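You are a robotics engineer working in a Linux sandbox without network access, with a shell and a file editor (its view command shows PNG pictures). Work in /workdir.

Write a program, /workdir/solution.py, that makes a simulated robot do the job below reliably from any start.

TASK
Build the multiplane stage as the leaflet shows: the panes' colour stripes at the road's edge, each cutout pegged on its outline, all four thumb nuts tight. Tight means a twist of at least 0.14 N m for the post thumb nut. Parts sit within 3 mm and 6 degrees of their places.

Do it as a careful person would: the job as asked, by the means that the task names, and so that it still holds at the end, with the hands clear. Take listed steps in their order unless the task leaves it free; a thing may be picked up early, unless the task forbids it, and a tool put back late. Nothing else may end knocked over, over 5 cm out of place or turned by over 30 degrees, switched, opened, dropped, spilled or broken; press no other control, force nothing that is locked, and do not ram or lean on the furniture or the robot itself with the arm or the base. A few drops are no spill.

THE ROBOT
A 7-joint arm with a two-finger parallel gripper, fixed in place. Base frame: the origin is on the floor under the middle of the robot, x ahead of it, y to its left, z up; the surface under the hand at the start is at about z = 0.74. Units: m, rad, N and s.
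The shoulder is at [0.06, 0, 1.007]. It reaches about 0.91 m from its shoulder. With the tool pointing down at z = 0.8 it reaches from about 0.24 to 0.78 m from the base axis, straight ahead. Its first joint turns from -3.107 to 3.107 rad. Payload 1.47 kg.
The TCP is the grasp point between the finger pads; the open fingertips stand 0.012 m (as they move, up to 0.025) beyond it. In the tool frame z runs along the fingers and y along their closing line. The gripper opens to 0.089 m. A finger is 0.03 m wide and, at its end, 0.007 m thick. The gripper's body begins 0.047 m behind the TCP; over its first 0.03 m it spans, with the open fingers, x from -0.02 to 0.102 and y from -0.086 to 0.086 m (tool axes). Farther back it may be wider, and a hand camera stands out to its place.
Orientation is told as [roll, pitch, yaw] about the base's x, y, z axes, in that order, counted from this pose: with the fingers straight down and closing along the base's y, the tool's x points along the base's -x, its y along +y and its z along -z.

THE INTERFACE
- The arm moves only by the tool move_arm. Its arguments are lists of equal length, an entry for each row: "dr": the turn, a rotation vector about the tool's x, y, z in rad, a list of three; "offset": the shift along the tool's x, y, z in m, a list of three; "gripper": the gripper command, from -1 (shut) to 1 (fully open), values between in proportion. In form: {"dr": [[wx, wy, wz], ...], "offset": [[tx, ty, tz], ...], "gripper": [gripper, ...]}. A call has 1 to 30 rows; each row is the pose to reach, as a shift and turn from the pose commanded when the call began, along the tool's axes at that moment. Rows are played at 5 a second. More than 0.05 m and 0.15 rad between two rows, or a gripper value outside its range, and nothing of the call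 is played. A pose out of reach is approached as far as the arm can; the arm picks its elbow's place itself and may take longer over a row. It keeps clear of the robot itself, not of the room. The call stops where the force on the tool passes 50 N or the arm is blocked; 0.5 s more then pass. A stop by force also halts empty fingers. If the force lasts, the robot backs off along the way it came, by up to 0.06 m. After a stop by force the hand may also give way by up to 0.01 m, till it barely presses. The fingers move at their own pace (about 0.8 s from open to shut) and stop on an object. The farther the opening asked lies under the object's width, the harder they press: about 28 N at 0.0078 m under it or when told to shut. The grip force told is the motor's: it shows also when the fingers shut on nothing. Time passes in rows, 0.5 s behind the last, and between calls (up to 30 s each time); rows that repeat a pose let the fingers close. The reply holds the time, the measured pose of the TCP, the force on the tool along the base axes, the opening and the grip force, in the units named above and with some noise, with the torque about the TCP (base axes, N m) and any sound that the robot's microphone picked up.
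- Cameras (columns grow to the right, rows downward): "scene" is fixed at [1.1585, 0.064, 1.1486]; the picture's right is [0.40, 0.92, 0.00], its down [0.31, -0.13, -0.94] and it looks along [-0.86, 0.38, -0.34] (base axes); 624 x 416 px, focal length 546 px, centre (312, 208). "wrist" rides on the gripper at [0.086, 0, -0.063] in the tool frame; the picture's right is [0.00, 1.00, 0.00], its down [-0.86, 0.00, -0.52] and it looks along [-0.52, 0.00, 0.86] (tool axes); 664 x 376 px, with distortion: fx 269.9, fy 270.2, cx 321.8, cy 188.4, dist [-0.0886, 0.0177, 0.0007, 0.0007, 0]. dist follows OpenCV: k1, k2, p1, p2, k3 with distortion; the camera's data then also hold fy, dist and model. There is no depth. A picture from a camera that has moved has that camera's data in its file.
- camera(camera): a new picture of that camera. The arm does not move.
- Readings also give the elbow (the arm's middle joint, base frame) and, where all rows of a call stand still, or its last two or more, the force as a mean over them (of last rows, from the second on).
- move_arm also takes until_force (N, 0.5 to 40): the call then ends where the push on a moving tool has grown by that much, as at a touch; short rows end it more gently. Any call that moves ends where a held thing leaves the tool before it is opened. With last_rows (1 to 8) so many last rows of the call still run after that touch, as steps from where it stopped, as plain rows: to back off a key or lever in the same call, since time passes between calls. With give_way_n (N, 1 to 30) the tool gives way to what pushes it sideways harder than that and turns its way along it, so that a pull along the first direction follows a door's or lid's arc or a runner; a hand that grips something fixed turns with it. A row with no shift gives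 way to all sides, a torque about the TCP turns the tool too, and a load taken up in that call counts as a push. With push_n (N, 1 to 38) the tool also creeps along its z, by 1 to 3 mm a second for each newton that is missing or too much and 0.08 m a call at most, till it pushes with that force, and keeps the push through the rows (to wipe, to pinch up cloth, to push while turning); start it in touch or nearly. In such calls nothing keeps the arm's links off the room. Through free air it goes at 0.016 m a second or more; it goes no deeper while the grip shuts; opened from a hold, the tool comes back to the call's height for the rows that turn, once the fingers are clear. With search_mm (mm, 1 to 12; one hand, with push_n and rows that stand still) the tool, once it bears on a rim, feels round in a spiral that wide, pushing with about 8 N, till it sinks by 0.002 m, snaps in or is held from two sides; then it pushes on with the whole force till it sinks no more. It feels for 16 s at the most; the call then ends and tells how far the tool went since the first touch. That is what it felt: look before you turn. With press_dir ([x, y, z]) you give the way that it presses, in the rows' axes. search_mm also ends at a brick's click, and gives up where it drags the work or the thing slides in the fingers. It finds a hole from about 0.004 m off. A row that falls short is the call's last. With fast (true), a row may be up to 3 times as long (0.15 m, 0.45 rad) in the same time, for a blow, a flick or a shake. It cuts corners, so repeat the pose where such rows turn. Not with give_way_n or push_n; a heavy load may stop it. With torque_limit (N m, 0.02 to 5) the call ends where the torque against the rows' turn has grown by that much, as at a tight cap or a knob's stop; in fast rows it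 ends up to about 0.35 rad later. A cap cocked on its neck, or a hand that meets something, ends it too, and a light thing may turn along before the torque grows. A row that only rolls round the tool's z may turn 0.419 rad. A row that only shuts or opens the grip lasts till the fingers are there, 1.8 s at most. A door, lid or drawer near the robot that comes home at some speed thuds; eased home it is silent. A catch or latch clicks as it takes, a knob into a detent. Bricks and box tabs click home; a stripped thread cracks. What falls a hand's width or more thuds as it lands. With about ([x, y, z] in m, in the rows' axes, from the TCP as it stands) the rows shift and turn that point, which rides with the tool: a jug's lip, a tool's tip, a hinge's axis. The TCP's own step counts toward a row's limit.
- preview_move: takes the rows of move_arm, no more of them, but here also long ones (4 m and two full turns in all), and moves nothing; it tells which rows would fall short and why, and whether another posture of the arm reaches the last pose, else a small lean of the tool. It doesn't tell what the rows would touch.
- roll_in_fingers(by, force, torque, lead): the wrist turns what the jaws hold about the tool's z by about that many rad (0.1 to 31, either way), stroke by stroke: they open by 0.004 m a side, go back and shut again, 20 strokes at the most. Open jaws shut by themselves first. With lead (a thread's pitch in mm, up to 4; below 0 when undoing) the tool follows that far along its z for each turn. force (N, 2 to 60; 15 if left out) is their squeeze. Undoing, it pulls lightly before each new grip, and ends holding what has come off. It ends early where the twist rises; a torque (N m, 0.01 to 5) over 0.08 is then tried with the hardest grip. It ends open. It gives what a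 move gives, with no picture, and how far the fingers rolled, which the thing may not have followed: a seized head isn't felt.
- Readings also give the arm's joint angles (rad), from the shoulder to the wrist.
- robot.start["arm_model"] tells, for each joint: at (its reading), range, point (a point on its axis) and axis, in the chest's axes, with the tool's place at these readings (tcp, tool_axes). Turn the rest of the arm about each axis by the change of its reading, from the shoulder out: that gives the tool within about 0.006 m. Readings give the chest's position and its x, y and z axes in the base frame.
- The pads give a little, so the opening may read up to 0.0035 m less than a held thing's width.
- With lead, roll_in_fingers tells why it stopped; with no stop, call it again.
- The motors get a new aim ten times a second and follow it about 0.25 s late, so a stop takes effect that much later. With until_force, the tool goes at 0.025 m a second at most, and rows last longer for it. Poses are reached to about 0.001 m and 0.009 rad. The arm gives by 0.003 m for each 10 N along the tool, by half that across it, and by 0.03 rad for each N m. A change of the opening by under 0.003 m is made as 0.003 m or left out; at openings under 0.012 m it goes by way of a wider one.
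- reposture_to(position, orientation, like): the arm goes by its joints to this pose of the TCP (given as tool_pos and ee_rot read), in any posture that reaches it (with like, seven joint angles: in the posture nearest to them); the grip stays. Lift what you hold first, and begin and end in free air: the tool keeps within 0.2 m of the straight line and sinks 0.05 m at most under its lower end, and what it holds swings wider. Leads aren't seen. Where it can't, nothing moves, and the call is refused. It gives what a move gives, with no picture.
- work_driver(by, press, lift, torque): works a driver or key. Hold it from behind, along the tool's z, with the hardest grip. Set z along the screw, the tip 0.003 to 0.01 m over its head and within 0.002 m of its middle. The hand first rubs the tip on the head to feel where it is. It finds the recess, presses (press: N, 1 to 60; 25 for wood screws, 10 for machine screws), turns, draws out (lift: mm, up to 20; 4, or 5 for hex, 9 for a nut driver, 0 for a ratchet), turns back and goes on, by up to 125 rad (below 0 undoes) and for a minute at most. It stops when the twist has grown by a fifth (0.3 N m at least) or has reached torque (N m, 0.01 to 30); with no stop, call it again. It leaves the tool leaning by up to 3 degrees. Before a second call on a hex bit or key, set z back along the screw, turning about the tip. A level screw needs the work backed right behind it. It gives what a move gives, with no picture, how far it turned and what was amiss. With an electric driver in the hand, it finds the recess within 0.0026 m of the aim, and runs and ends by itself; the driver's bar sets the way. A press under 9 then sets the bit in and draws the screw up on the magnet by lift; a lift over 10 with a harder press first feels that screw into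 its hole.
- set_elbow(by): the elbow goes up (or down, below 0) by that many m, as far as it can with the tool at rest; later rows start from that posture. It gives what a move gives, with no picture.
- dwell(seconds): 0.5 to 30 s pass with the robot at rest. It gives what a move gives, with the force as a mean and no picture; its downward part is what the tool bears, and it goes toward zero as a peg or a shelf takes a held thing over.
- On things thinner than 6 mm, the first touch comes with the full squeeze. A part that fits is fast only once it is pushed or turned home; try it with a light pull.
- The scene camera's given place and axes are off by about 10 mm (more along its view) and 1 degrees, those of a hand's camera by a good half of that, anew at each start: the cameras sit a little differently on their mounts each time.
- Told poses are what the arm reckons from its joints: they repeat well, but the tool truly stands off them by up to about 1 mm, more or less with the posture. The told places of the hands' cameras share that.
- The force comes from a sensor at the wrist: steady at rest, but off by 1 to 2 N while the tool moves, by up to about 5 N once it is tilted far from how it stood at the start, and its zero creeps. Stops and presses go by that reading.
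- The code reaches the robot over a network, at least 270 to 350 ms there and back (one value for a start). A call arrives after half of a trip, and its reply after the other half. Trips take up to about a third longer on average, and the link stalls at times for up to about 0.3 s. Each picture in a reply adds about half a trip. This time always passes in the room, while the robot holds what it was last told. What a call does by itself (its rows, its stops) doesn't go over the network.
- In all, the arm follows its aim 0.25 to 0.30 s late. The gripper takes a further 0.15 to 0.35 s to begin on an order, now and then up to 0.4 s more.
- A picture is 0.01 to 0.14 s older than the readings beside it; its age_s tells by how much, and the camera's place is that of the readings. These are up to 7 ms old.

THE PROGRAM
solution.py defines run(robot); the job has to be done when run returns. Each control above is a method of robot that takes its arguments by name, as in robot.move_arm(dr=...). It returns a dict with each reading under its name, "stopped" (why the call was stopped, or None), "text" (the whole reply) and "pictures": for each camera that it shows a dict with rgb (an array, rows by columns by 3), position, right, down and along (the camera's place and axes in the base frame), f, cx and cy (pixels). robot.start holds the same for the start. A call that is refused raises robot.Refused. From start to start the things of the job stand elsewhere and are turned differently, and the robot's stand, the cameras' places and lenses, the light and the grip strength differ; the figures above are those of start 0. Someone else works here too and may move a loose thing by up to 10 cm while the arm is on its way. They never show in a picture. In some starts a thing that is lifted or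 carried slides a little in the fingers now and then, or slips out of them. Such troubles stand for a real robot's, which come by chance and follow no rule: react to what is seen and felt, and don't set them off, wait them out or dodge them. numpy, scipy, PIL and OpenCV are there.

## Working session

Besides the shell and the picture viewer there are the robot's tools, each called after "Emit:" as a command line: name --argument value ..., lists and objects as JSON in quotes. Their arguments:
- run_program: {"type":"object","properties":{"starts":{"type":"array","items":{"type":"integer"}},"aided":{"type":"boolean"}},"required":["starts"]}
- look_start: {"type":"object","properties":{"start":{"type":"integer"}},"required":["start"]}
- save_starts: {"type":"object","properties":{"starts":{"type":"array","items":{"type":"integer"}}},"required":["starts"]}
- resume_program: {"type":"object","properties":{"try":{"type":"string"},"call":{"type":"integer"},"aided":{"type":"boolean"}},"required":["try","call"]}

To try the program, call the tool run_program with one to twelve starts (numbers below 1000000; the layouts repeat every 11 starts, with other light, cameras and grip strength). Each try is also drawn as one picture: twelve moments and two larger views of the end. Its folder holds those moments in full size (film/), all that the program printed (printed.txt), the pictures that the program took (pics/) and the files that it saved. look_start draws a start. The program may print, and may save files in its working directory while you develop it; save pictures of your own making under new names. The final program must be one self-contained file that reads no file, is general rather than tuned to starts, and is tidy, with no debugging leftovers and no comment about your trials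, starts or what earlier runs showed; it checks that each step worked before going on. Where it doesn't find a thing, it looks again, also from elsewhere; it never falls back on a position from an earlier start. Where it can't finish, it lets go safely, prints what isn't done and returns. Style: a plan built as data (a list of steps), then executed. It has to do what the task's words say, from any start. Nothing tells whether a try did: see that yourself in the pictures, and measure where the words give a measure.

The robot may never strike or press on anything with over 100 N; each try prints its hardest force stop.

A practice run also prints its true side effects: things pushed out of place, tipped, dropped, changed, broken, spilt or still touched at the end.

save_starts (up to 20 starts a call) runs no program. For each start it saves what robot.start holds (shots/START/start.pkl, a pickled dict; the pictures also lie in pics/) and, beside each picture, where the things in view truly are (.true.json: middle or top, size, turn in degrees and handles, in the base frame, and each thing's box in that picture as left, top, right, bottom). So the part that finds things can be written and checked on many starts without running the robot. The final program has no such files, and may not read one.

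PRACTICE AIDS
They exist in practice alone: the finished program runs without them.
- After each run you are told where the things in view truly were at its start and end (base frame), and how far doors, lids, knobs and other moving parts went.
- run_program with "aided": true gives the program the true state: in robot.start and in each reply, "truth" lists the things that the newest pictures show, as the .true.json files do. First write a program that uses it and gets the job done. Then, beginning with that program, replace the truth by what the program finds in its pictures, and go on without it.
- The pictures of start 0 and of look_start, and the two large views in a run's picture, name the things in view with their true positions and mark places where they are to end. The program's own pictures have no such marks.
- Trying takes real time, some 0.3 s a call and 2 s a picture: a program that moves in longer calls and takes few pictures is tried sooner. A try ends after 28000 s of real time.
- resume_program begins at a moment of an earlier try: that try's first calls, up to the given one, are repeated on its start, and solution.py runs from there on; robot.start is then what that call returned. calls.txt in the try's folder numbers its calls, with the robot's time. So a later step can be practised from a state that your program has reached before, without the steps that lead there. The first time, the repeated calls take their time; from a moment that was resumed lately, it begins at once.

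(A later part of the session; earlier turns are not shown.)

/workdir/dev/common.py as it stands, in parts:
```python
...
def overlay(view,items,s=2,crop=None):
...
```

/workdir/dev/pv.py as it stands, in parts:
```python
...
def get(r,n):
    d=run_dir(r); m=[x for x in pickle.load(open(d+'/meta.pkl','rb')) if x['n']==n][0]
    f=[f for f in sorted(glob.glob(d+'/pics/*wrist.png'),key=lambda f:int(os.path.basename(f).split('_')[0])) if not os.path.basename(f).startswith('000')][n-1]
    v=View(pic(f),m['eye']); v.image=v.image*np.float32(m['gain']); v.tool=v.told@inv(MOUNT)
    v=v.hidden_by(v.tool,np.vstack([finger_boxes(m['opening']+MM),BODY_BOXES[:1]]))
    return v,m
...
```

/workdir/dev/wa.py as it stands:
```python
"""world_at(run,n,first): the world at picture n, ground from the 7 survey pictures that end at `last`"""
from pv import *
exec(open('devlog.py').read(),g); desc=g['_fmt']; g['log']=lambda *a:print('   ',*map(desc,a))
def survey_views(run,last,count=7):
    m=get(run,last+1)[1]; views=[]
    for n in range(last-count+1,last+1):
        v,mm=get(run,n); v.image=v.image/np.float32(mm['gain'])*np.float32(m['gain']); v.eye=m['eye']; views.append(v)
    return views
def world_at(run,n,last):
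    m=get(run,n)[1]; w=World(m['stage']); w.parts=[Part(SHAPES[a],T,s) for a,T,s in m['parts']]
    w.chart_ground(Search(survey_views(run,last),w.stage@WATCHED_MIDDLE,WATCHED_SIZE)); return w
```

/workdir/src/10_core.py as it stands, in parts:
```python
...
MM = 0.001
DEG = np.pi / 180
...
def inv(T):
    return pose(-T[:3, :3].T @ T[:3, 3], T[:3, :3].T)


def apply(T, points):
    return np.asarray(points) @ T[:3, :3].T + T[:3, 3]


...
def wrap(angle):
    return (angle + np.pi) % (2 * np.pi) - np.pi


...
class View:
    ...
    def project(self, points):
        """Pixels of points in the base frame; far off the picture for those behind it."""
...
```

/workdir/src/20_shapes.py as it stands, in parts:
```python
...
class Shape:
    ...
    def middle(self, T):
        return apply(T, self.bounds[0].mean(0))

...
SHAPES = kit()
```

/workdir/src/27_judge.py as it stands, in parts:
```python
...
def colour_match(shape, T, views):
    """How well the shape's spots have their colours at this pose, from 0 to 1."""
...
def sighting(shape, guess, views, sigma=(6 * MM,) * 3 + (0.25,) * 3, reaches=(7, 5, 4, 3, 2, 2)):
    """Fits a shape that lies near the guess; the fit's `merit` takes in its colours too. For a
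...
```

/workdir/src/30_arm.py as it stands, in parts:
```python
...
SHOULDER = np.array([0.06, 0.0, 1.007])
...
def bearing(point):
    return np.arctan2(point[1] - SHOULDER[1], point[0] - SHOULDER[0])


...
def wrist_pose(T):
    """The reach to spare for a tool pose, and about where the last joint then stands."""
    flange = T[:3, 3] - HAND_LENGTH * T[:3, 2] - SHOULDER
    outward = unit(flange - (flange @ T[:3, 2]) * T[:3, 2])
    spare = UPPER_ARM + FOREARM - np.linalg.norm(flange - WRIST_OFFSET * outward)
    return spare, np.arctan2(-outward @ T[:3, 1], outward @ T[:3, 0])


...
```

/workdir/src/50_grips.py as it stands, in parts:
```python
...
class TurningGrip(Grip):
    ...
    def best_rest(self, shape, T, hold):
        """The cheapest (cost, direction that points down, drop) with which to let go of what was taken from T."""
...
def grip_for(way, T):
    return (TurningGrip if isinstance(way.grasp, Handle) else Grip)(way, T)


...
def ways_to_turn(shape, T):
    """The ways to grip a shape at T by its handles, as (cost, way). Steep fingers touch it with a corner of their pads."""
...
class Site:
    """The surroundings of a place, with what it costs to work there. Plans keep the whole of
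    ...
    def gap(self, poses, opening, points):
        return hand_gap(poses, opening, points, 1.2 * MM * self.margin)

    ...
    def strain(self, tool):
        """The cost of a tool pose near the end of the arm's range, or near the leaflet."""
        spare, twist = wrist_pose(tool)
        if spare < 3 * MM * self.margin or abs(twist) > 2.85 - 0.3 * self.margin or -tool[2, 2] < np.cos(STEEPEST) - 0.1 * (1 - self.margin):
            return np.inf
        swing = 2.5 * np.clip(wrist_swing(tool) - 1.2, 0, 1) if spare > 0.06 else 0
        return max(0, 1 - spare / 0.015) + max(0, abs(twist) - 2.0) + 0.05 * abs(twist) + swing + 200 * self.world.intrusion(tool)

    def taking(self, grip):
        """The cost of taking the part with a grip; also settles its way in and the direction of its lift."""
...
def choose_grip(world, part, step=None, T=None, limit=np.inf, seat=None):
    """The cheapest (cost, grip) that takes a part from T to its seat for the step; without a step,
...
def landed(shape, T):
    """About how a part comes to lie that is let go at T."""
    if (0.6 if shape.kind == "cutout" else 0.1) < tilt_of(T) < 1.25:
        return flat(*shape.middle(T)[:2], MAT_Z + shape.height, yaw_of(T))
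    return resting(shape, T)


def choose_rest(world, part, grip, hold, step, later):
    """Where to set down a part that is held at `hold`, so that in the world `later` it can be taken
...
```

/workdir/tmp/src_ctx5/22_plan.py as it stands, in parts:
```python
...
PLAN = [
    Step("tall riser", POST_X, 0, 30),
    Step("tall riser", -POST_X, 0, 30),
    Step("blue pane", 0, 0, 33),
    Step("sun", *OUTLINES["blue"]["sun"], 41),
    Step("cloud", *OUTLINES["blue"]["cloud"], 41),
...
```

View /workdir/tmp/a.png

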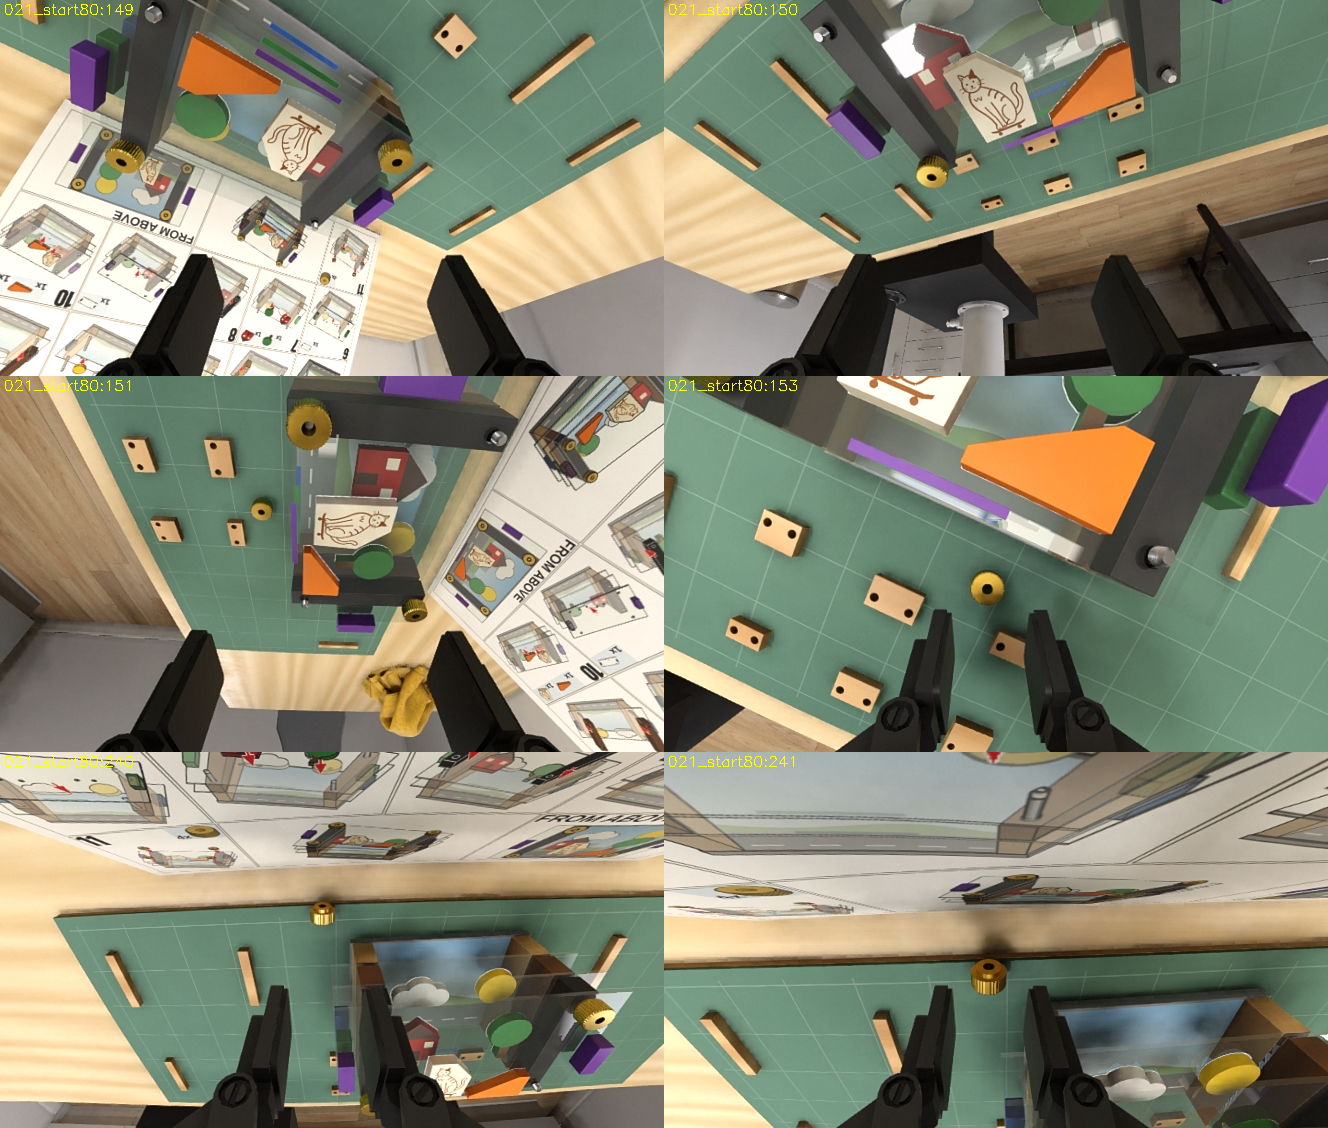

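```bash
cd /workdir/dev; export OMP_NUM_THREADS=1; cat ../src/10_core.py | sed -n 95,301p
```

```text
    @property
    def place(self):
        return self.pose[:3, 3]

    def project(self, points):
        """Pixels of points in the base frame; far off the picture for those behind it."""
        q = apply(inv(self.pose), points)
        depth = np.maximum(q[..., 2], 1e-4)
        x, y = np.clip(q[..., 0] / depth, -3, 3), np.clip(q[..., 1] / depth, -3, 3)
        k1, k2, p1, p2, k3 = self.lens
        r2 = x * x + y * y
        scale = 1 + r2 * (k1 + r2 * (k2 + r2 * k3))
        bent = np.stack([x * scale + 2 * p1 * x * y + p2 * (r2 + 2 * x * x),
                         y * scale + p1 * (r2 + 2 * y * y) + 2 * p2 * x * y], -1)
        return np.where((r2 < 4)[..., None], bent * self.focal + self.centre, -999.0)

    def rays(self, pixels):
        pixels = np.asarray(pixels, float)
        K = np.array([[self.focal[0], 0, self.centre[0]], [0, self.focal[1], self.centre[1]], [0, 0, 1]])
        xy = cv2.undistortPointsIter(pixels.reshape(-1, 1, 2), K, self.lens, None, None, (3, 20, 1e-6))
        rays = np.c_[xy.reshape(-1, 2), np.ones(len(xy))] @ self.pose[:3, :3].T
        return unit(rays).reshape(pixels.shape[:-1] + (3,))

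    def on_level(self, pixels, z):
        rays = self.rays(pixels)
        return self.place + rays * ((z - self.place[2]) / np.minimum(rays[..., 2], -1e-3))[..., None]

    @cached_property
    def ray_grid(self):
        rows, columns = self.clear_to.shape
        return self.rays(np.stack(np.meshgrid(np.arange(0.5, columns, 2), np.arange(0.5, rows, 2)), -1))

    def hidden_by(self, T, boxes):
        """A copy that doesn't see behind the boxes, which are given by their low and high corners in T."""
        inverse = 1 / (self.ray_grid @ T[:3, :3] + 1e-9).astype(np.float32).transpose(2, 0, 1)
        nearest = np.full(inverse.shape[1:], np.inf, np.float32)
        for corners in (boxes - apply(inv(T), self.place)).astype(np.float32):
            a, b = corners[:, :, None, None] * inverse
            enter, leave = np.minimum(a, b).max(0), np.maximum(a, b).min(0)
            nearest = np.where((enter < leave) & (enter > 0), np.minimum(nearest, enter), nearest)
        view = copy.copy(self)
        view.clear_to = np.minimum(self.clear_to, cv2.resize(nearest, self.clear_to.shape[::-1], interpolation=cv2.INTER_NEAREST))
        return view

    def shows(self, points, pixels=None, margin=3):
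        pixels = self.project(points) if pixels is None else pixels
        rows, columns = self.clear_to.shape
        u, v = np.rint(pixels[..., 0]).astype(int), np.rint(pixels[..., 1]).astype(int)
        inside = (u >= margin) & (u < columns - margin) & (v >= margin) & (v < rows - margin)
        distance = np.linalg.norm(points - self.place, axis=-1)
        return inside & (distance < self.clear_to[np.clip(v, 0, rows - 1), np.clip(u, 0, columns - 1)] + 2 * MM)

    def sample(self, pixels, image=None, how=cv2.INTER_LINEAR):
        pixels = pixels.astype(np.float32)
        return cv2.remap(self.image if image is None else image, pixels[..., 0], pixels[..., 1],
                         how, borderMode=cv2.BORDER_REPLICATE)


# ---------------------------------------------------------------- edge models and their fit

STEP, CONTOUR, BRIGHT_LINE, DARK_INSIDE, BRIGHT_INSIDE = range(5)


def circle(x, y, radius, start=0.0, end=360.0, count=32):
    angles = np.linspace(start, end, count, endpoint=end - start < 360) * DEG
    return np.c_[x + radius * np.cos(angles), y + radius * np.sin(angles)]


def rectangle(x, y, length, width):
    return np.array([(-1, -1), (1, -1), (1, 1), (-1, 1)]) * (length / 2, width / 2) + (x, y)


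def walk(corners, spacing, closed=True):
    """Evenly spaced points along a polygon, and its direction at each."""
    corners = np.asarray(corners, float)
    corners = np.vstack([corners, corners[:1]]) if closed else corners
    sides = np.diff(corners, axis=0)
    ends = np.r_[0, np.cumsum(np.linalg.norm(sides, axis=1))]
    count = max(2, round(ends[-1] / spacing))
    s = (np.arange(count) + 0.5) * ends[-1] / count
    index = np.searchsorted(ends, s) - 1
    along = unit(sides)[index]
    return corners[index] + along * (s - ends[index])[:, None], along


class Edges:
    """Points on a thing's edges. Polygons are given anticlockwise, in mm."""

    def __init__(self):
        self.point, self.along = np.zeros((0, 3)), np.zeros((0, 3))
        self.faces, self.kind, self.weight = np.zeros((0, 2, 3)), np.zeros(0, int), np.zeros(0)

    def add(self, point, along, face_a, face_b, kind, weight):
        count = len(point)
        faces = np.stack([np.broadcast_to(f, (count, 3)) for f in (face_a, face_b)], 1)
        self.point = np.vstack([self.point, point * MM])
        self.along = np.vstack([self.along, np.broadcast_to(along, (count, 3))])
        self.faces = np.vstack([self.faces, faces])
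        self.kind = np.r_[self.kind, np.full(count, kind)]
        self.weight = np.r_[self.weight, np.full(count, weight)]
        return self

    def marking(self, corners, z, kind=STEP, closed=True, spacing=2.0, weight=1.0, face=UP):
        """Something printed on, or cut into, a level face."""
        xy, along = walk(corners, spacing, closed)
        return self.add(np.c_[xy, np.full(len(xy), z)], np.c_[along, np.zeros(len(xy))], face, face, kind, weight)

    def uprights(self, xy, heights, face_a, face_b, kind, weight):
        """The corners of a prism or, as CONTOUR, the lines along which a round one may stand out."""
        for z in heights:
            self.add(np.c_[xy, np.full(len(xy), z)], UP, face_a, face_b, kind, weight)
        return self

    def prism(self, corners, foot, top, spacing=2.0, foot_weight=0.3):
        xy, along = walk(corners, spacing)
        along = np.c_[along, np.zeros(len(xy))]
        outward = np.cross(along, UP)
        self.add(np.c_[xy, np.full(len(xy), top)], along, UP, outward, STEP, 1.0)
        return self.add(np.c_[xy, np.full(len(xy), foot)], along, -UP, outward, STEP, foot_weight)

    def seen(self, T, view):
        """Which points a view shows, their pixels, and the picture's direction across the edge."""
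        points = apply(T, self.point)
        sight = unit(apply(inv(T), view.place) - self.point)
        pixels = view.project(points)
        facing = np.einsum("nij,nj->ni", self.faces, sight).max(1)
        facing = np.where(self.kind == CONTOUR, np.abs(facing) < 0.2, facing > 0.25)
        index = np.flatnonzero(facing & (np.abs((self.along * sight).sum(1)) < 0.87) & view.shows(points, pixels))
        ahead = view.project(points[index] + 0.3 * MM * self.along[index] @ T[:3, :3].T)
        along = unit(ahead - pixels[index])
        return index, pixels[index], np.c_[-along[:, 1], along[:, 0]]


def feel_edges(view, pixels, outward, kind, reach):
    """For each point, the shift in pixels to its likeliest edge, and that edge's contrast."""
    steps = np.arange(-2 * reach - 5, 2 * reach + 6) * 0.5
    along = outward[:, ::-1] * (1, -1)
    line = pixels[:, None] + steps[None, :, None] * outward[:, None]
    profile = sum(view.sample(line + side * along[:, None], how=cv2.INTER_CUBIC) for side in (-1, 0, 1)) / 3
    profile = ndimage.gaussian_filter1d(profile, 0.8, axis=1)
    slope = profile[:, 4:-2] - profile[:, 2:-4]
    ridge = profile[:, 3:-3] - np.maximum(profile[:, 6:], profile[:, :-6])
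    bump = profile[:, 3:-3] - (profile[:, 6:] + profile[:, :-6]) / 2
    kind = kind[:, None]
    response = np.select(
        [kind == BRIGHT_LINE, kind == DARK_INSIDE, kind == BRIGHT_INSIDE],
        [bump.mean(2) * (ridge.mean(2) > -0.3 * bump.mean(2)), slope.mean(2), -slope.mean(2)],
        np.sqrt((slope ** 2).mean(2)))
    response = np.maximum(response, 0)
    steps = steps[4:-4]
    left, middle, right = response[:, :-2], response[:, 1:-1], response[:, 2:]
    merit = np.sqrt(middle) * (middle >= left) * (middle > right) * np.exp(-0.7 * (steps / reach) ** 2)
    rows, best = np.arange(len(merit)), merit.argmax(1)
    a, b, c = left[rows, best], middle[rows, best], right[rows, best]
    shift = steps[best] + 0.25 * np.clip((a - c) / np.minimum(a - 2 * b + c, -1e-6), -1, 1)
    return shift, b * (merit[rows, best] > 0)


class Fit:
    """A fitted pose: `score` is the share of the edges in view that lie on edges of the pictures."""

    def __init__(self, T, score, count, spread):
        self.T, self.score, self.count, self.spread = T, score, count, spread


def fit_edges(edges, T, views, sigma, reaches=(6, 4, 3, 2, 2), prior=None, axes=np.eye(3), eye_sigma=None):
    """Moves the pose T till the edges lie on those of the views. `sigma` tells how far, along and
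    about the axes, it may well be from the prior. Each of several views may be a little off its
    told place. With eye_sigma the camera's mount is fitted too."""
    prior, count = T if prior is None else prior, len(views)
    slack = np.zeros((count, 3))
    stiffness = np.diag(1 / np.r_[sigma, eye_sigma or [1e-6] * 6, [0.5 * MM if count > 1 else 1e-6] * (3 * count)] ** 2)
    stiffness[:6, :6] = np.kron(np.eye(2), axes) @ stiffness[:6, :6] @ np.kron(np.eye(2), axes.T)
    for reach in reaches:
        rows, shifts, trusts, weights = [], [], [], []
        for k, view in enumerate(views):
            seeming = nudged(T, slack[k])
            index, pixels, outward = edges.seen(seeming, view)
            if len(index) < 3:
                continue
            shift, contrast = feel_edges(view, pixels, outward, edges.kind[index], reach)
            points = apply(seeming, edges.point[index])
            push = ((view.project(points[:, None] + 1e-5 * np.eye(3)) - pixels[:, None]) @ outward[..., None])[..., 0] / 1e-5
            row = np.zeros((len(index), len(stiffness)))
            row[:, :3] = row[:, 12 + 3 * k:15 + 3 * k] = push
            row[:, 3:6] = np.cross(points - seeming[:3, 3], push)
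            if eye_sigma:
                row[:, 6:12] = -np.c_[push, np.cross(points - view.place, push)] @ np.kron(np.eye(2), view.pose[:3, :3])
            rows.append(row)
            shifts.append(shift)
            trusts.append(contrast ** 2 / (contrast ** 2 + 5.0 ** 2))
            weights.append(edges.weight[index])
        if not rows:
            return Fit(T, 0.0, 0, np.asarray(sigma, float))
        J, shift, trust, weight = (np.concatenate(a) for a in (rows, shifts, trusts, weights))
        offset = np.r_[difference(T, prior), difference(views[0].eye, np.eye(4)) * bool(eye_sigma), slack.ravel()]
        step = np.zeros(len(offset))
        for width in np.array([1.0, 0.6, 0.4, 0.3]) * reach:
            w = weight * trust / (1 + ((shift - J @ step) / width) ** 2) ** 2 / reach ** 2
            information = J.T @ (J * w[:, None]) + stiffness
            step = np.linalg.solve(information, J.T @ (w * shift) - stiffness @ offset)
        T, slack = nudged(T, step[:3], step[3:6]), slack + step[12:].reshape(-1, 3)
        if eye_sigma:
            views[0].eye[:] = views[0].eye @ pose(step[6:9], step[9:12])
    agreement = trust * np.exp(-0.5 * ((shift - J @ step) / 0.6) ** 2)
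    return Fit(T, weight @ agreement / weight.sum(), weight.sum(), np.sqrt(np.diag(np.linalg.inv(information)))[:6])
```

```bash
cd /workdir/dev; export OMP_NUM_THREADS=1; cat > t_side.py <<'E'
from wa import *
nut=SHAPES['thumb nut']
cases=[('80',241,(-108,96)),('80',240,(-108,96)),('80',256,(-108,96)),('86',256,(160,-80)),('79',237,(149,-81)),('79',244,(149,-81)),('87',246,(66,106)),('87',304,(133,-110)),('79',251,(149,-81)),('79',272,(-164,-59))]
ims=[]
for s,n,xy in cases:
    v,m=get('021_start'+s,n)
    T=min((T for a,T,se in m['parts'] if a=='thumb nut'),key=lambda T:np.linalg.norm(apply(inv(m['stage']),T[:3,3])[:2]*1000-xy))
    f=sighting(nut,T,[v],(2*MM,)*3+(.05,)*3)
    print(s,n,desc(inv(m['stage'])@f.T),'merit %.2f score %.2f col %.2f'%(f.merit,f.score,colour_match(nut,f.T,[v])),f.count)
    a=overlay(v,[(nut.edges,f.T)],s=5,crop=(260,260)); 
    c=((v.project(nut.middle(f.T)[None])[0]+.5)*5).astype(int); b=cv2.copyMakeBorder(cv2.resize(np.clip(v.image,0,255).astype(np.uint8)[...,::-1],None,fx=5,fy=5,interpolation=cv2.INTER_CUBIC),130,130,130,130,0)[c[1]:c[1]+260,c[0]:c[0]+260]
    ims.append(np.vstack([b,a]))
cv2.imwrite('../tmp/a.png',np.vstack([np.hstack(ims[:5]),np.hstack(ims[5:])]))
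E
python t_side.py
```

```text
80 241 <-108.3 96.9 0.3 y-3.4 t93.3> merit 0.27 score 0.39 col 0.48 66.2
80 240 <-108.3 96.0 0.7 y-3.5 t93.0> merit 0.41 score 0.47 col 0.79 55.8
80 256 <-107.5 96.6 -1.0 y-4.4 t95.9> merit 0.31 score 0.41 col 0.56 66.8
86 256 <161.4 -80.3 -0.2 y-136.9 t89.7> merit 0.50 score 0.56 col 0.79 60.79999999999998
79 237 <150.6 -80.0 -0.2 y47.6 t92.3> merit 0.55 score 0.60 col 0.86 63.59999999999998
79 244 <149.2 -81.9 0.1 y45.8 t92.7> merit 0.46 score 0.50 col 0.83 64.8
87 246 <64.8 107.8 -6.7 y8.0 t88.6> merit 0.46 score 0.65 col 0.50 68.6
87 304 <133.5 -110.9 0.5 y-148.7 t87.0> merit 0.61 score 0.68 col 0.79 66.2
79 251 <149.3 -81.4 0.0 y47.6 t92.8> merit 0.56 score 0.65 col 0.73 62.59999999999998
79 272 <-165.1 -58.9 0.1 y0.6 t91.0> merit 0.45 score 0.65 col 0.47 67.8
```

View /workdir/tmp/a.png

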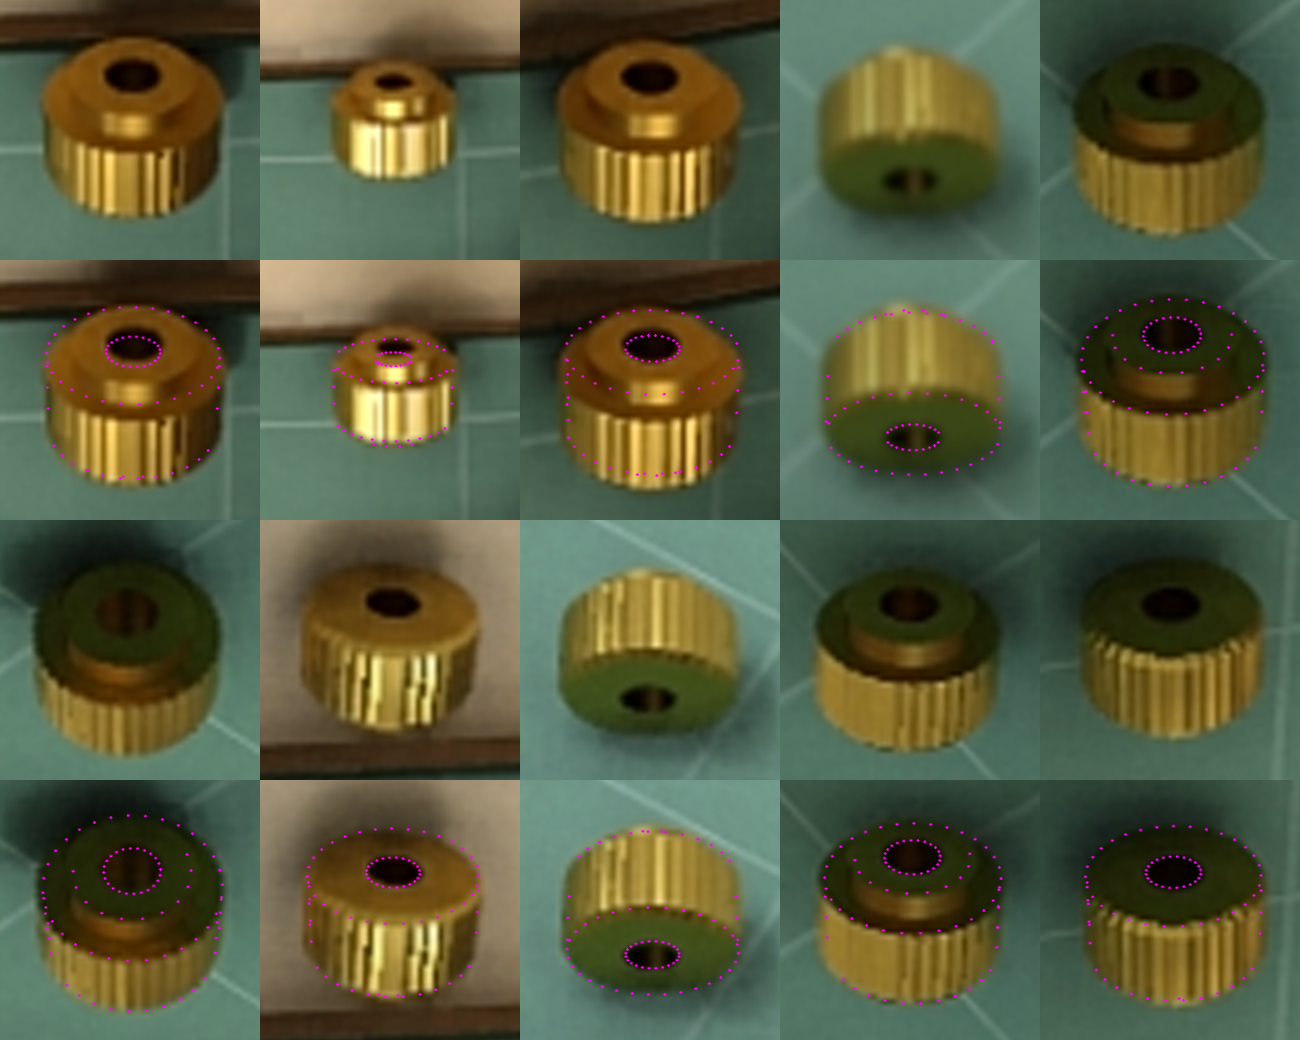

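```bash
cd /workdir/dev; export OMP_NUM_THREADS=1; grep -n "p1[89][0-9] missing\|p2[0-9][0-9] missing" ../runs/021_start79/log.txt; grep -n "relocate" ../runs/021_start79/log.txt | cut -c1-60; cat > t_turn2.py <<'E'
from wa import *
import time
run='021_start79'
for n in (236,243,264,285):
    w=world_at(run,n,209); nut=[p for p in w.loose][0]
    t=time.time(); c,gr=choose_grip(w,nut); print(n,desc(inv(w.stage)@nut.T),'r',np.hypot(*(nut.T[:2,3]-SHOULDER[:2])).round(3),'axis-bearing',round(wrap(np.arctan2(nut.T[1,2],nut.T[0,2])-bearing(nut.T[:3,3]))/DEG),round(c,1),desc(gr))
    site=Site(w,nut,nut.T); k=0
    for cost,way in sorted(ways_to_turn(nut.shape,nut.T),key=lambda w:w[0]):
        g2=grip_for(way,nut.T); br=g2.best_rest(nut.shape,nut.T,g2.holds[0])
        if br[1][2]<-0.8 and way.gap>.01 and k<5:
            k+=1; print('    ',round(cost,1),desc(g2),'strain',site.strain(g2.tool),np.round(wrist_pose(g2.tool),3),'gap',site.gap([g2.tool],g2.opening,site.everything),site.taking(g2))
    t=time.time(); T=choose_rest(w,nut,gr,gr.holds[0],PLAN[-1],w); print('  rest',desc(inv(w.stage)@T),round(time.time()-t,1)); c,g3=choose_grip(w,nut,None,landed(nut.shape,T)); print('  then',round(c,1),desc(g3))
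E
python t_turn2.py
```

```text
418:1467 p188 missing []
481:1825 p218 missing []
660:2732 p284 missing []
83: 337 p48 relocate [np.float64(0.87), np.float64(0.87), np
93: 421 p60 relocate [np.float64(0.87), np.float64(0.87), np
328:1169 p148 relocate [np.float64(0.79), np.float64(0.79), 
411:1395 p179 relocate [np.float64(0.7), np.float64(0.69), n
472:1747 p209 relocate [np.float64(0.7), np.float64(0.7), np
659:2732 p284 relocate [np.float64(0.7), np.float64(0.69), n
236 <149.9 -80.2 -0.2 y47.4 t91.7> r 0.694 axis-bearing 98 6.9 g0,0/1000 f1 l0 d9
     3.7 g0,0/1000 f0 l-37 d5 sh-10 vin strain 0.07302137327354329 [ 0.034 -1.46 ] gap 0.0 inf
     3.8 g0,0/1000 f0 l-28 d5 sh-10 vin strain 0.07602701933367295 [ 0.037 -1.521] gap 0.0 inf
     4.1 g0,0/1000 f0 l-37 d3 sh-10 vin strain 0.07302137327354329 [ 0.034 -1.46 ] gap 0.0 inf
     4.1 g0,0/1000 f1 l65 d5 vin strain 0.35123644529879844 [0.011 1.828] gap 0.0 inf
     4.1 g0,0/1000 f0 l-28 d5 sh-12 vin strain 0.07584547194699232 [ 0.037 -1.517] gap 0.0 inf
  rest <168.6 -95.0 0.7 y0.0 t90.1> 7.3
  then 5.6 g0,0/1000 f0 l0 d9 sh-10
243 <149.1 -81.7 -0.2 y45.9 t92.0> r 0.692 axis-bearing 97 6.9 g0,0/1000 f1 l0 d9
     3.7 g0,0/1000 f0 l-37 d5 sh-10 vin strain 0.07207258305076801 [ 0.032 -1.441] gap 0.0 inf
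     3.8 g0,0/1000 f0 l-28 d5 sh-10 vin strain 0.07496365820119542 [ 0.036 -1.499] gap 0.0 inf
     4.1 g0,0/1000 f0 l-37 d3 sh-10 vin strain 0.07207258305076802 [ 0.031 -1.441] gap 0.0 inf
     4.1 g0,0/1000 f1 l65 d5 vin strain 0.6248650022140916 [0.007 1.837] gap 0.0 inf
     4.1 g0,0/1000 f0 l-28 d5 sh-12 vin strain 0.07478273809226825 [ 0.036 -1.496] gap 0.0 inf
  rest <168.6 -95.0 0.8 y0.0 t90.1> 7.1
  then 5.6 g0,0/1000 f0 l0 d9 sh-10
264 <148.7 -81.5 -0.2 y46.6 t92.1> r 0.692 axis-bearing 97 7.0 g0,0/1000 f1 l0 d9
     3.7 g0,0/1000 f0 l-37 d5 sh-10 vin strain 0.0724829658426214 [ 0.033 -1.45 ] gap 0.0 inf
     3.8 g0,0/1000 f0 l-28 d5 sh-10 vin strain 0.07542800677382212 [ 0.037 -1.509] gap 0.0 inf
     4.1 g0,0/1000 f0 l-37 d3 sh-10 vin strain 0.0724829658426214 [ 0.033 -1.45 ] gap 0.0 inf
     4.1 g0,0/1000 f1 l65 d5 vin strain 0.44698344401420337 [0.01  1.834] gap 0.0 inf
     4.1 g0,0/1000 f0 l-28 d5 sh-12 vin strain 0.07524656955947329 [ 0.037 -1.505] gap 0.0 inf
  rest <168.6 -95.0 0.8 y0.0 t90.1> 8.0
  then 5.6 g0,0/1000 f0 l0 d9 sh-10
285 <159.5 -85.2 -0.3 y-105.1 t94.1> r 0.699 axis-bearing -53 7.2 g0,0/1000 f0 l0 d5
     3.8 g0,0/1000 f0 l-37 d5 sh-10 vin strain inf [-0.091  0.85 ] gap 0.0 inf
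     3.9 g0,0/1000 f0 l-28 d5 sh-10 vin strain inf [-0.063  0.847] gap 0.0 inf
     4.2 g0,0/1000 f1 l58 d3 sh6 vin strain inf [-0.151 -2.234] gap 0.0 inf
     4.2 g0,0/1000 f1 l50 d5 sh6 vin strain inf [-0.128 -2.263] gap 0.0 inf
     4.2 g0,0/1000 f0 l-37 d3 sh-10 vin strain inf [-0.092  0.85 ] gap 0.0 inf
  rest <144.4 -114.0 -0.2 y180.0 t89.9> 7.5
  then 5.4 g0,0/1000 f0 l-15 d3 sh-6
```

```bash
cd /workdir/runs; for s in 77 78 79 80 81 82 83 84 85 86 87; do awk '/ lower /{lo=$5} /SCREW/{h=$4; first=""} /rolled/{t=$4; if(first=="") first=$4} /tightened/{sum+=$4; if($0~/twist/){printf "[lo %s h %s 1st %s tot %s+%s] ", lo,h,first,t,sum; sum=0}}' 021_start$s/log.txt; echo; done; cd ..; sed -n 20,75p src/20_shapes.py | cut -c1-200; grep -n "rests" src/20_shapes.py | cut -c1-220; cat dev/x6.py
```

```text
[lo 1.96 h 5.2 1st 2.4 tot 36.2+1] [lo 4.47 h 7.01 1st 2.5 tot 35.2+1.5] [lo 3.08 h 6.08 1st 2.3 tot 37.1+0.8] [lo 2.85 h 5.85 1st 1.0 tot 35.8+0] 
[lo 2.68 h 5.78 1st 2.2 tot 36.0+2.1] [lo 2.45 h 5.46 1st 2.4 tot 35.2+1.1] [lo 2.86 h 5.73 1st 2.4 tot 37.5+0.8] 
[lo 3.55 h 6.42 1st 2.1 tot 35.9+0.8] [lo 3.94 h 6.5 1st 0.0 tot 33.0+1.4] [lo 3.11 h 6.11 1st 2.3 tot 37.0+0.6] [lo 4.72 h 6.4 1st 1.3 tot 36.1+1] 
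[lo 1.65 h 5.61 1st 2.4 tot 35.9+1.4] [lo 4.81 h 7.55 1st 2.5 tot 35.1+2.4] [lo 1.97 h 5.36 1st 2.2 tot 37.5+1.1] 
[lo 2.81 h 5.43 1st 2.2 tot 36.1+1.5] [lo 2.65 h 5.65 1st 2.5 tot 35.1+2] [lo 2.31 h 5.31 1st 2.2 tot 37.4+0.5] 
[lo 2.73 h 6.13 1st 2.4 tot 36.2+4.3] [lo 4.26 h 6.52 1st 2.0 tot 35.3+0.9] [lo 3.97 h 6.28 1st 2.3 tot 37.9+4] [lo 3.54 h -0.278 1st 36.4 tot 36.4+0.9] 
[lo 2.41 h 5.41 1st 2.2 tot 36.1+3.8] [lo 4.68 h 6.14 1st 2.3 tot 35.8+1] [lo 1.42 h 4.68 1st 2.3 tot 37.1+0.9] [lo 1.65 h -0.535 1st 32.3 tot 32.3+4.2] 
[lo 3.71 h 6.71 1st 2.3 tot 36.0+3.8] [lo 4.08 h 6.82 1st 2.4 tot 35.3+8.4] [lo 4.39 h 7.39 1st 2.2 tot 37.9+0.2] 
[lo 1.65 h 4.65 1st 2.1 tot 35.9+0.3] [lo 4.57 h 7.57 1st 2.3 tot 35.6+4] [lo 2.39 h 5.39 1st 2.2 tot 37.4+0.2] [lo 2.64 h -0.0885 1st 33.7 tot 33.7+3] 
[lo 2.69 h 5.69 1st 2.2 tot 35.7+2.5] [lo 2.62 h 5.62 1st 4.3 tot 34.8+4.6] [lo 2.84 h 5.3 1st 2.5 tot 38.2+0.2] 
[lo 2.98 h 5.98 1st 2.2 tot 35.7+2.4] [lo 1.18 h 5.34 1st 4.8 tot 34.8+3.3] [lo 2.96 h 5.96 1st 2.5 tot 37.4+0.8] 
    return np.array([(x, y) for x in axes[0] for y in axes[1]
                     if cv2.pointPolygonTest(corners, (float(x), float(y)), True) >= margin - 1e-3])


def scattered(corners, count):
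    """So many points, spread over a polygon and clear of its rim."""
    area = cv2.contourArea(np.asarray(corners, np.float32))
    points = inside(corners, np.sqrt(area / count) / 3, margin=min(2.5, np.ptp(corners, axis=0).min() / 2.2))
    chosen = [points[0]]
    while len(chosen) < count:
        chosen.append(points[np.linalg.norm(points[:, None] - chosen, axis=2).min(1).argmax()])
    return np.array(chosen)


def at_height(xy, z):
    return np.c_[xy, np.full(len(xy), z)] * MM


def shell(corners, foot, top, spacing=4.0):
    """Points over the surface of a prism."""
    rim = walk(corners, spacing)[0]
    levels = np.linspace(foot, top, int((top - foot) // (2 * spacing)) + 2)
    return np.vstack([at_height(inside(corners, spacing), z) for z in ([top, foot] if top - foot > 5 else [top])]
                     + [at_height(rim, z) for z in levels])


def patch(colour, corners, z, count, face=UP):
    """Spots of a colour on a level face, as (colour, point, normal)."""
    return [(colour, point, face) for point in at_height(scattered(corners, count), z)]


def coat(colour, corners, foot, top, spacing):
    """Spots of a colour on the sides and the underside of a prism."""
    xy, along = walk(corners, spacing)
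    outward = np.cross(np.c_[along, np.zeros(len(xy))], UP)
    return list(zip(itertools.repeat(colour), at_height(xy, (foot + top) / 2), outward)) + patch(colour, corners, foot, 14, -UP)


def slanted(tilts, azimuths=range(0, 360, 30)):
    """The directions of a part that point down when it is tilted so far towards these of its sides."""
    return [np.array([np.sin(t * DEG) * np.cos(a * DEG), np.sin(t * DEG) * np.sin(a * DEG), -np.cos(t * DEG)])
            for t in tilts for a in azimuths]


def priced(cost, downs):
    return [(cost, down) for down in downs]


def turned_over(thickness):
    return pose((0, 0, -thickness * MM), (0, np.pi, 0))


# A mark stands out from the points beside it, or else from all round it, for eyes within a cone about its normal.
Mark = namedtuple("Mark", "point normal cone beside", defaults=[None])
Handle = namedtuple("Handle", "point axis width cost")

94:    `handles`, it can be turned and let go with one of the `rests` down, each at a cost."""
105:        self.marks, self.twins, self.handles, self.rests = [], [], [], []
121:        """The pose in which the shape rests on the plane z = 0 with this of its directions down."""
161:    shape.rests = priced(0, [UP, -UP]) + priced(5, slanted([90], [90, 270]))
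190:    shape.rests = (priced(0, tipped) + priced(0.3, [-UP]) + priced(0.5, slanted([20])) + priced(1.2, slanted([40]))
230:    shape.rests = priced(0, [-UP]) + sum((priced(cost, slanted([tilt], range(0, 360, 15)))


def run(robot):
    b = Builder(robot); dev_start(b); arm = b.arm
    b.first_survey(); w = b.world
    global STROKES
    STROKES = 5
    for step in (PLAN[-3], PLAN[-4]):
        try:
            b.remaining = [step] + PLAN[-2:]
            b.install(step)
        except Trouble as t:
            log("TROUBLE", t)
            b.rise(); v = arm.look(); b.follow_stage(v)
            w.parts.append(Part(SHAPES["thumb nut"], w.stage @ seat_of(step), seat_of(step)))
    b.withdraw(); arm.look(); dev_end(b)
```

```bash
cd /workdir/runs; cat 021_start*/log.txt | awk '/ shut /{q=$5; t0=$1} /tightened/{printf "%s/%.2f/%ds%s  ", $4, $6-q, $1-t0, ($0~/twist/?"":"-")}' | fold -w 200; echo; sed -n 186,194p ../src/20_shapes.py | cut -c1-200; grep -n "roll_in" 021_start77/calls.txt | head -3 | cut -c1-600
```

```text
1.0/0.14/16s  1.5/1.62/17s  0.8/0.07/14s  0.0/0.21/17s  2.1/1.63/19s  1.1/1.50/17s  0.8/0.19/15s  0.8/0.10/16s  1.4/2.00/18s  0.6/0.14/14s  1.0/0.64/16s  1.4/1.95/17s  2.4/1.30/18s  1.1/1.12/17s  1.5/
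1.98/17s  2.0/1.16/18s  0.5/0.19/14s  4.0/3.72/9s-  4.0/0.82/21s-  0.3/0.39/12s  0.9/0.10/16s  4.0/3.78/13s-  0.0/0.03/11s  0.9/0.22/17s  3.8/0.77/29s  1.0/0.20/17s  0.9/0.54/16s  4.0/0.78/18s-  0.2/0
.42/12s  3.8/0.82/29s  4.0/3.79/12s-  4.0/3.87/18s-  0.4/0.46/13s  0.2/0.40/13s  4.0/0.78/18s-  0.3/0.65/13s  4.0/3.72/12s-  0.0/0.18/12s  0.2/0.23/12s  3.0/2.13/16s  2.5/1.81/20s  4.0/0.80/22s-  0.6/
0.63/13s  0.2/0.38/12s  2.4/1.55/18s  3.3/2.24/20s  0.8/0.56/15s  
    else:
        rim, along = walk(outline, 12)
        shape.handles += [Handle(point, UP, CUTOUT_THICKNESS * MM, 1.0)
                          for point in at_height(rim + 4 * along[:, ::-1] * (-1, 1), -CUTOUT_THICKNESS / 2)]
    shape.rests = (priced(0, tipped) + priced(0.3, [-UP]) + priced(0.5, slanted([20])) + priced(1.2, slanted([40]))
                   + priced(2, slanted([55])) + priced(3, slanted([65]))
                   + sum((priced(cost, slanted([tilt], sides)) for cost, tilt in ((5, 78), (6, 90), (6.6, 98))), []))
    return shape

679:679 1320.0 s roll_in_fingers
748:748 1475.0 s roll_in_fingers
818:818 1627.8 s roll_in_fingers
```

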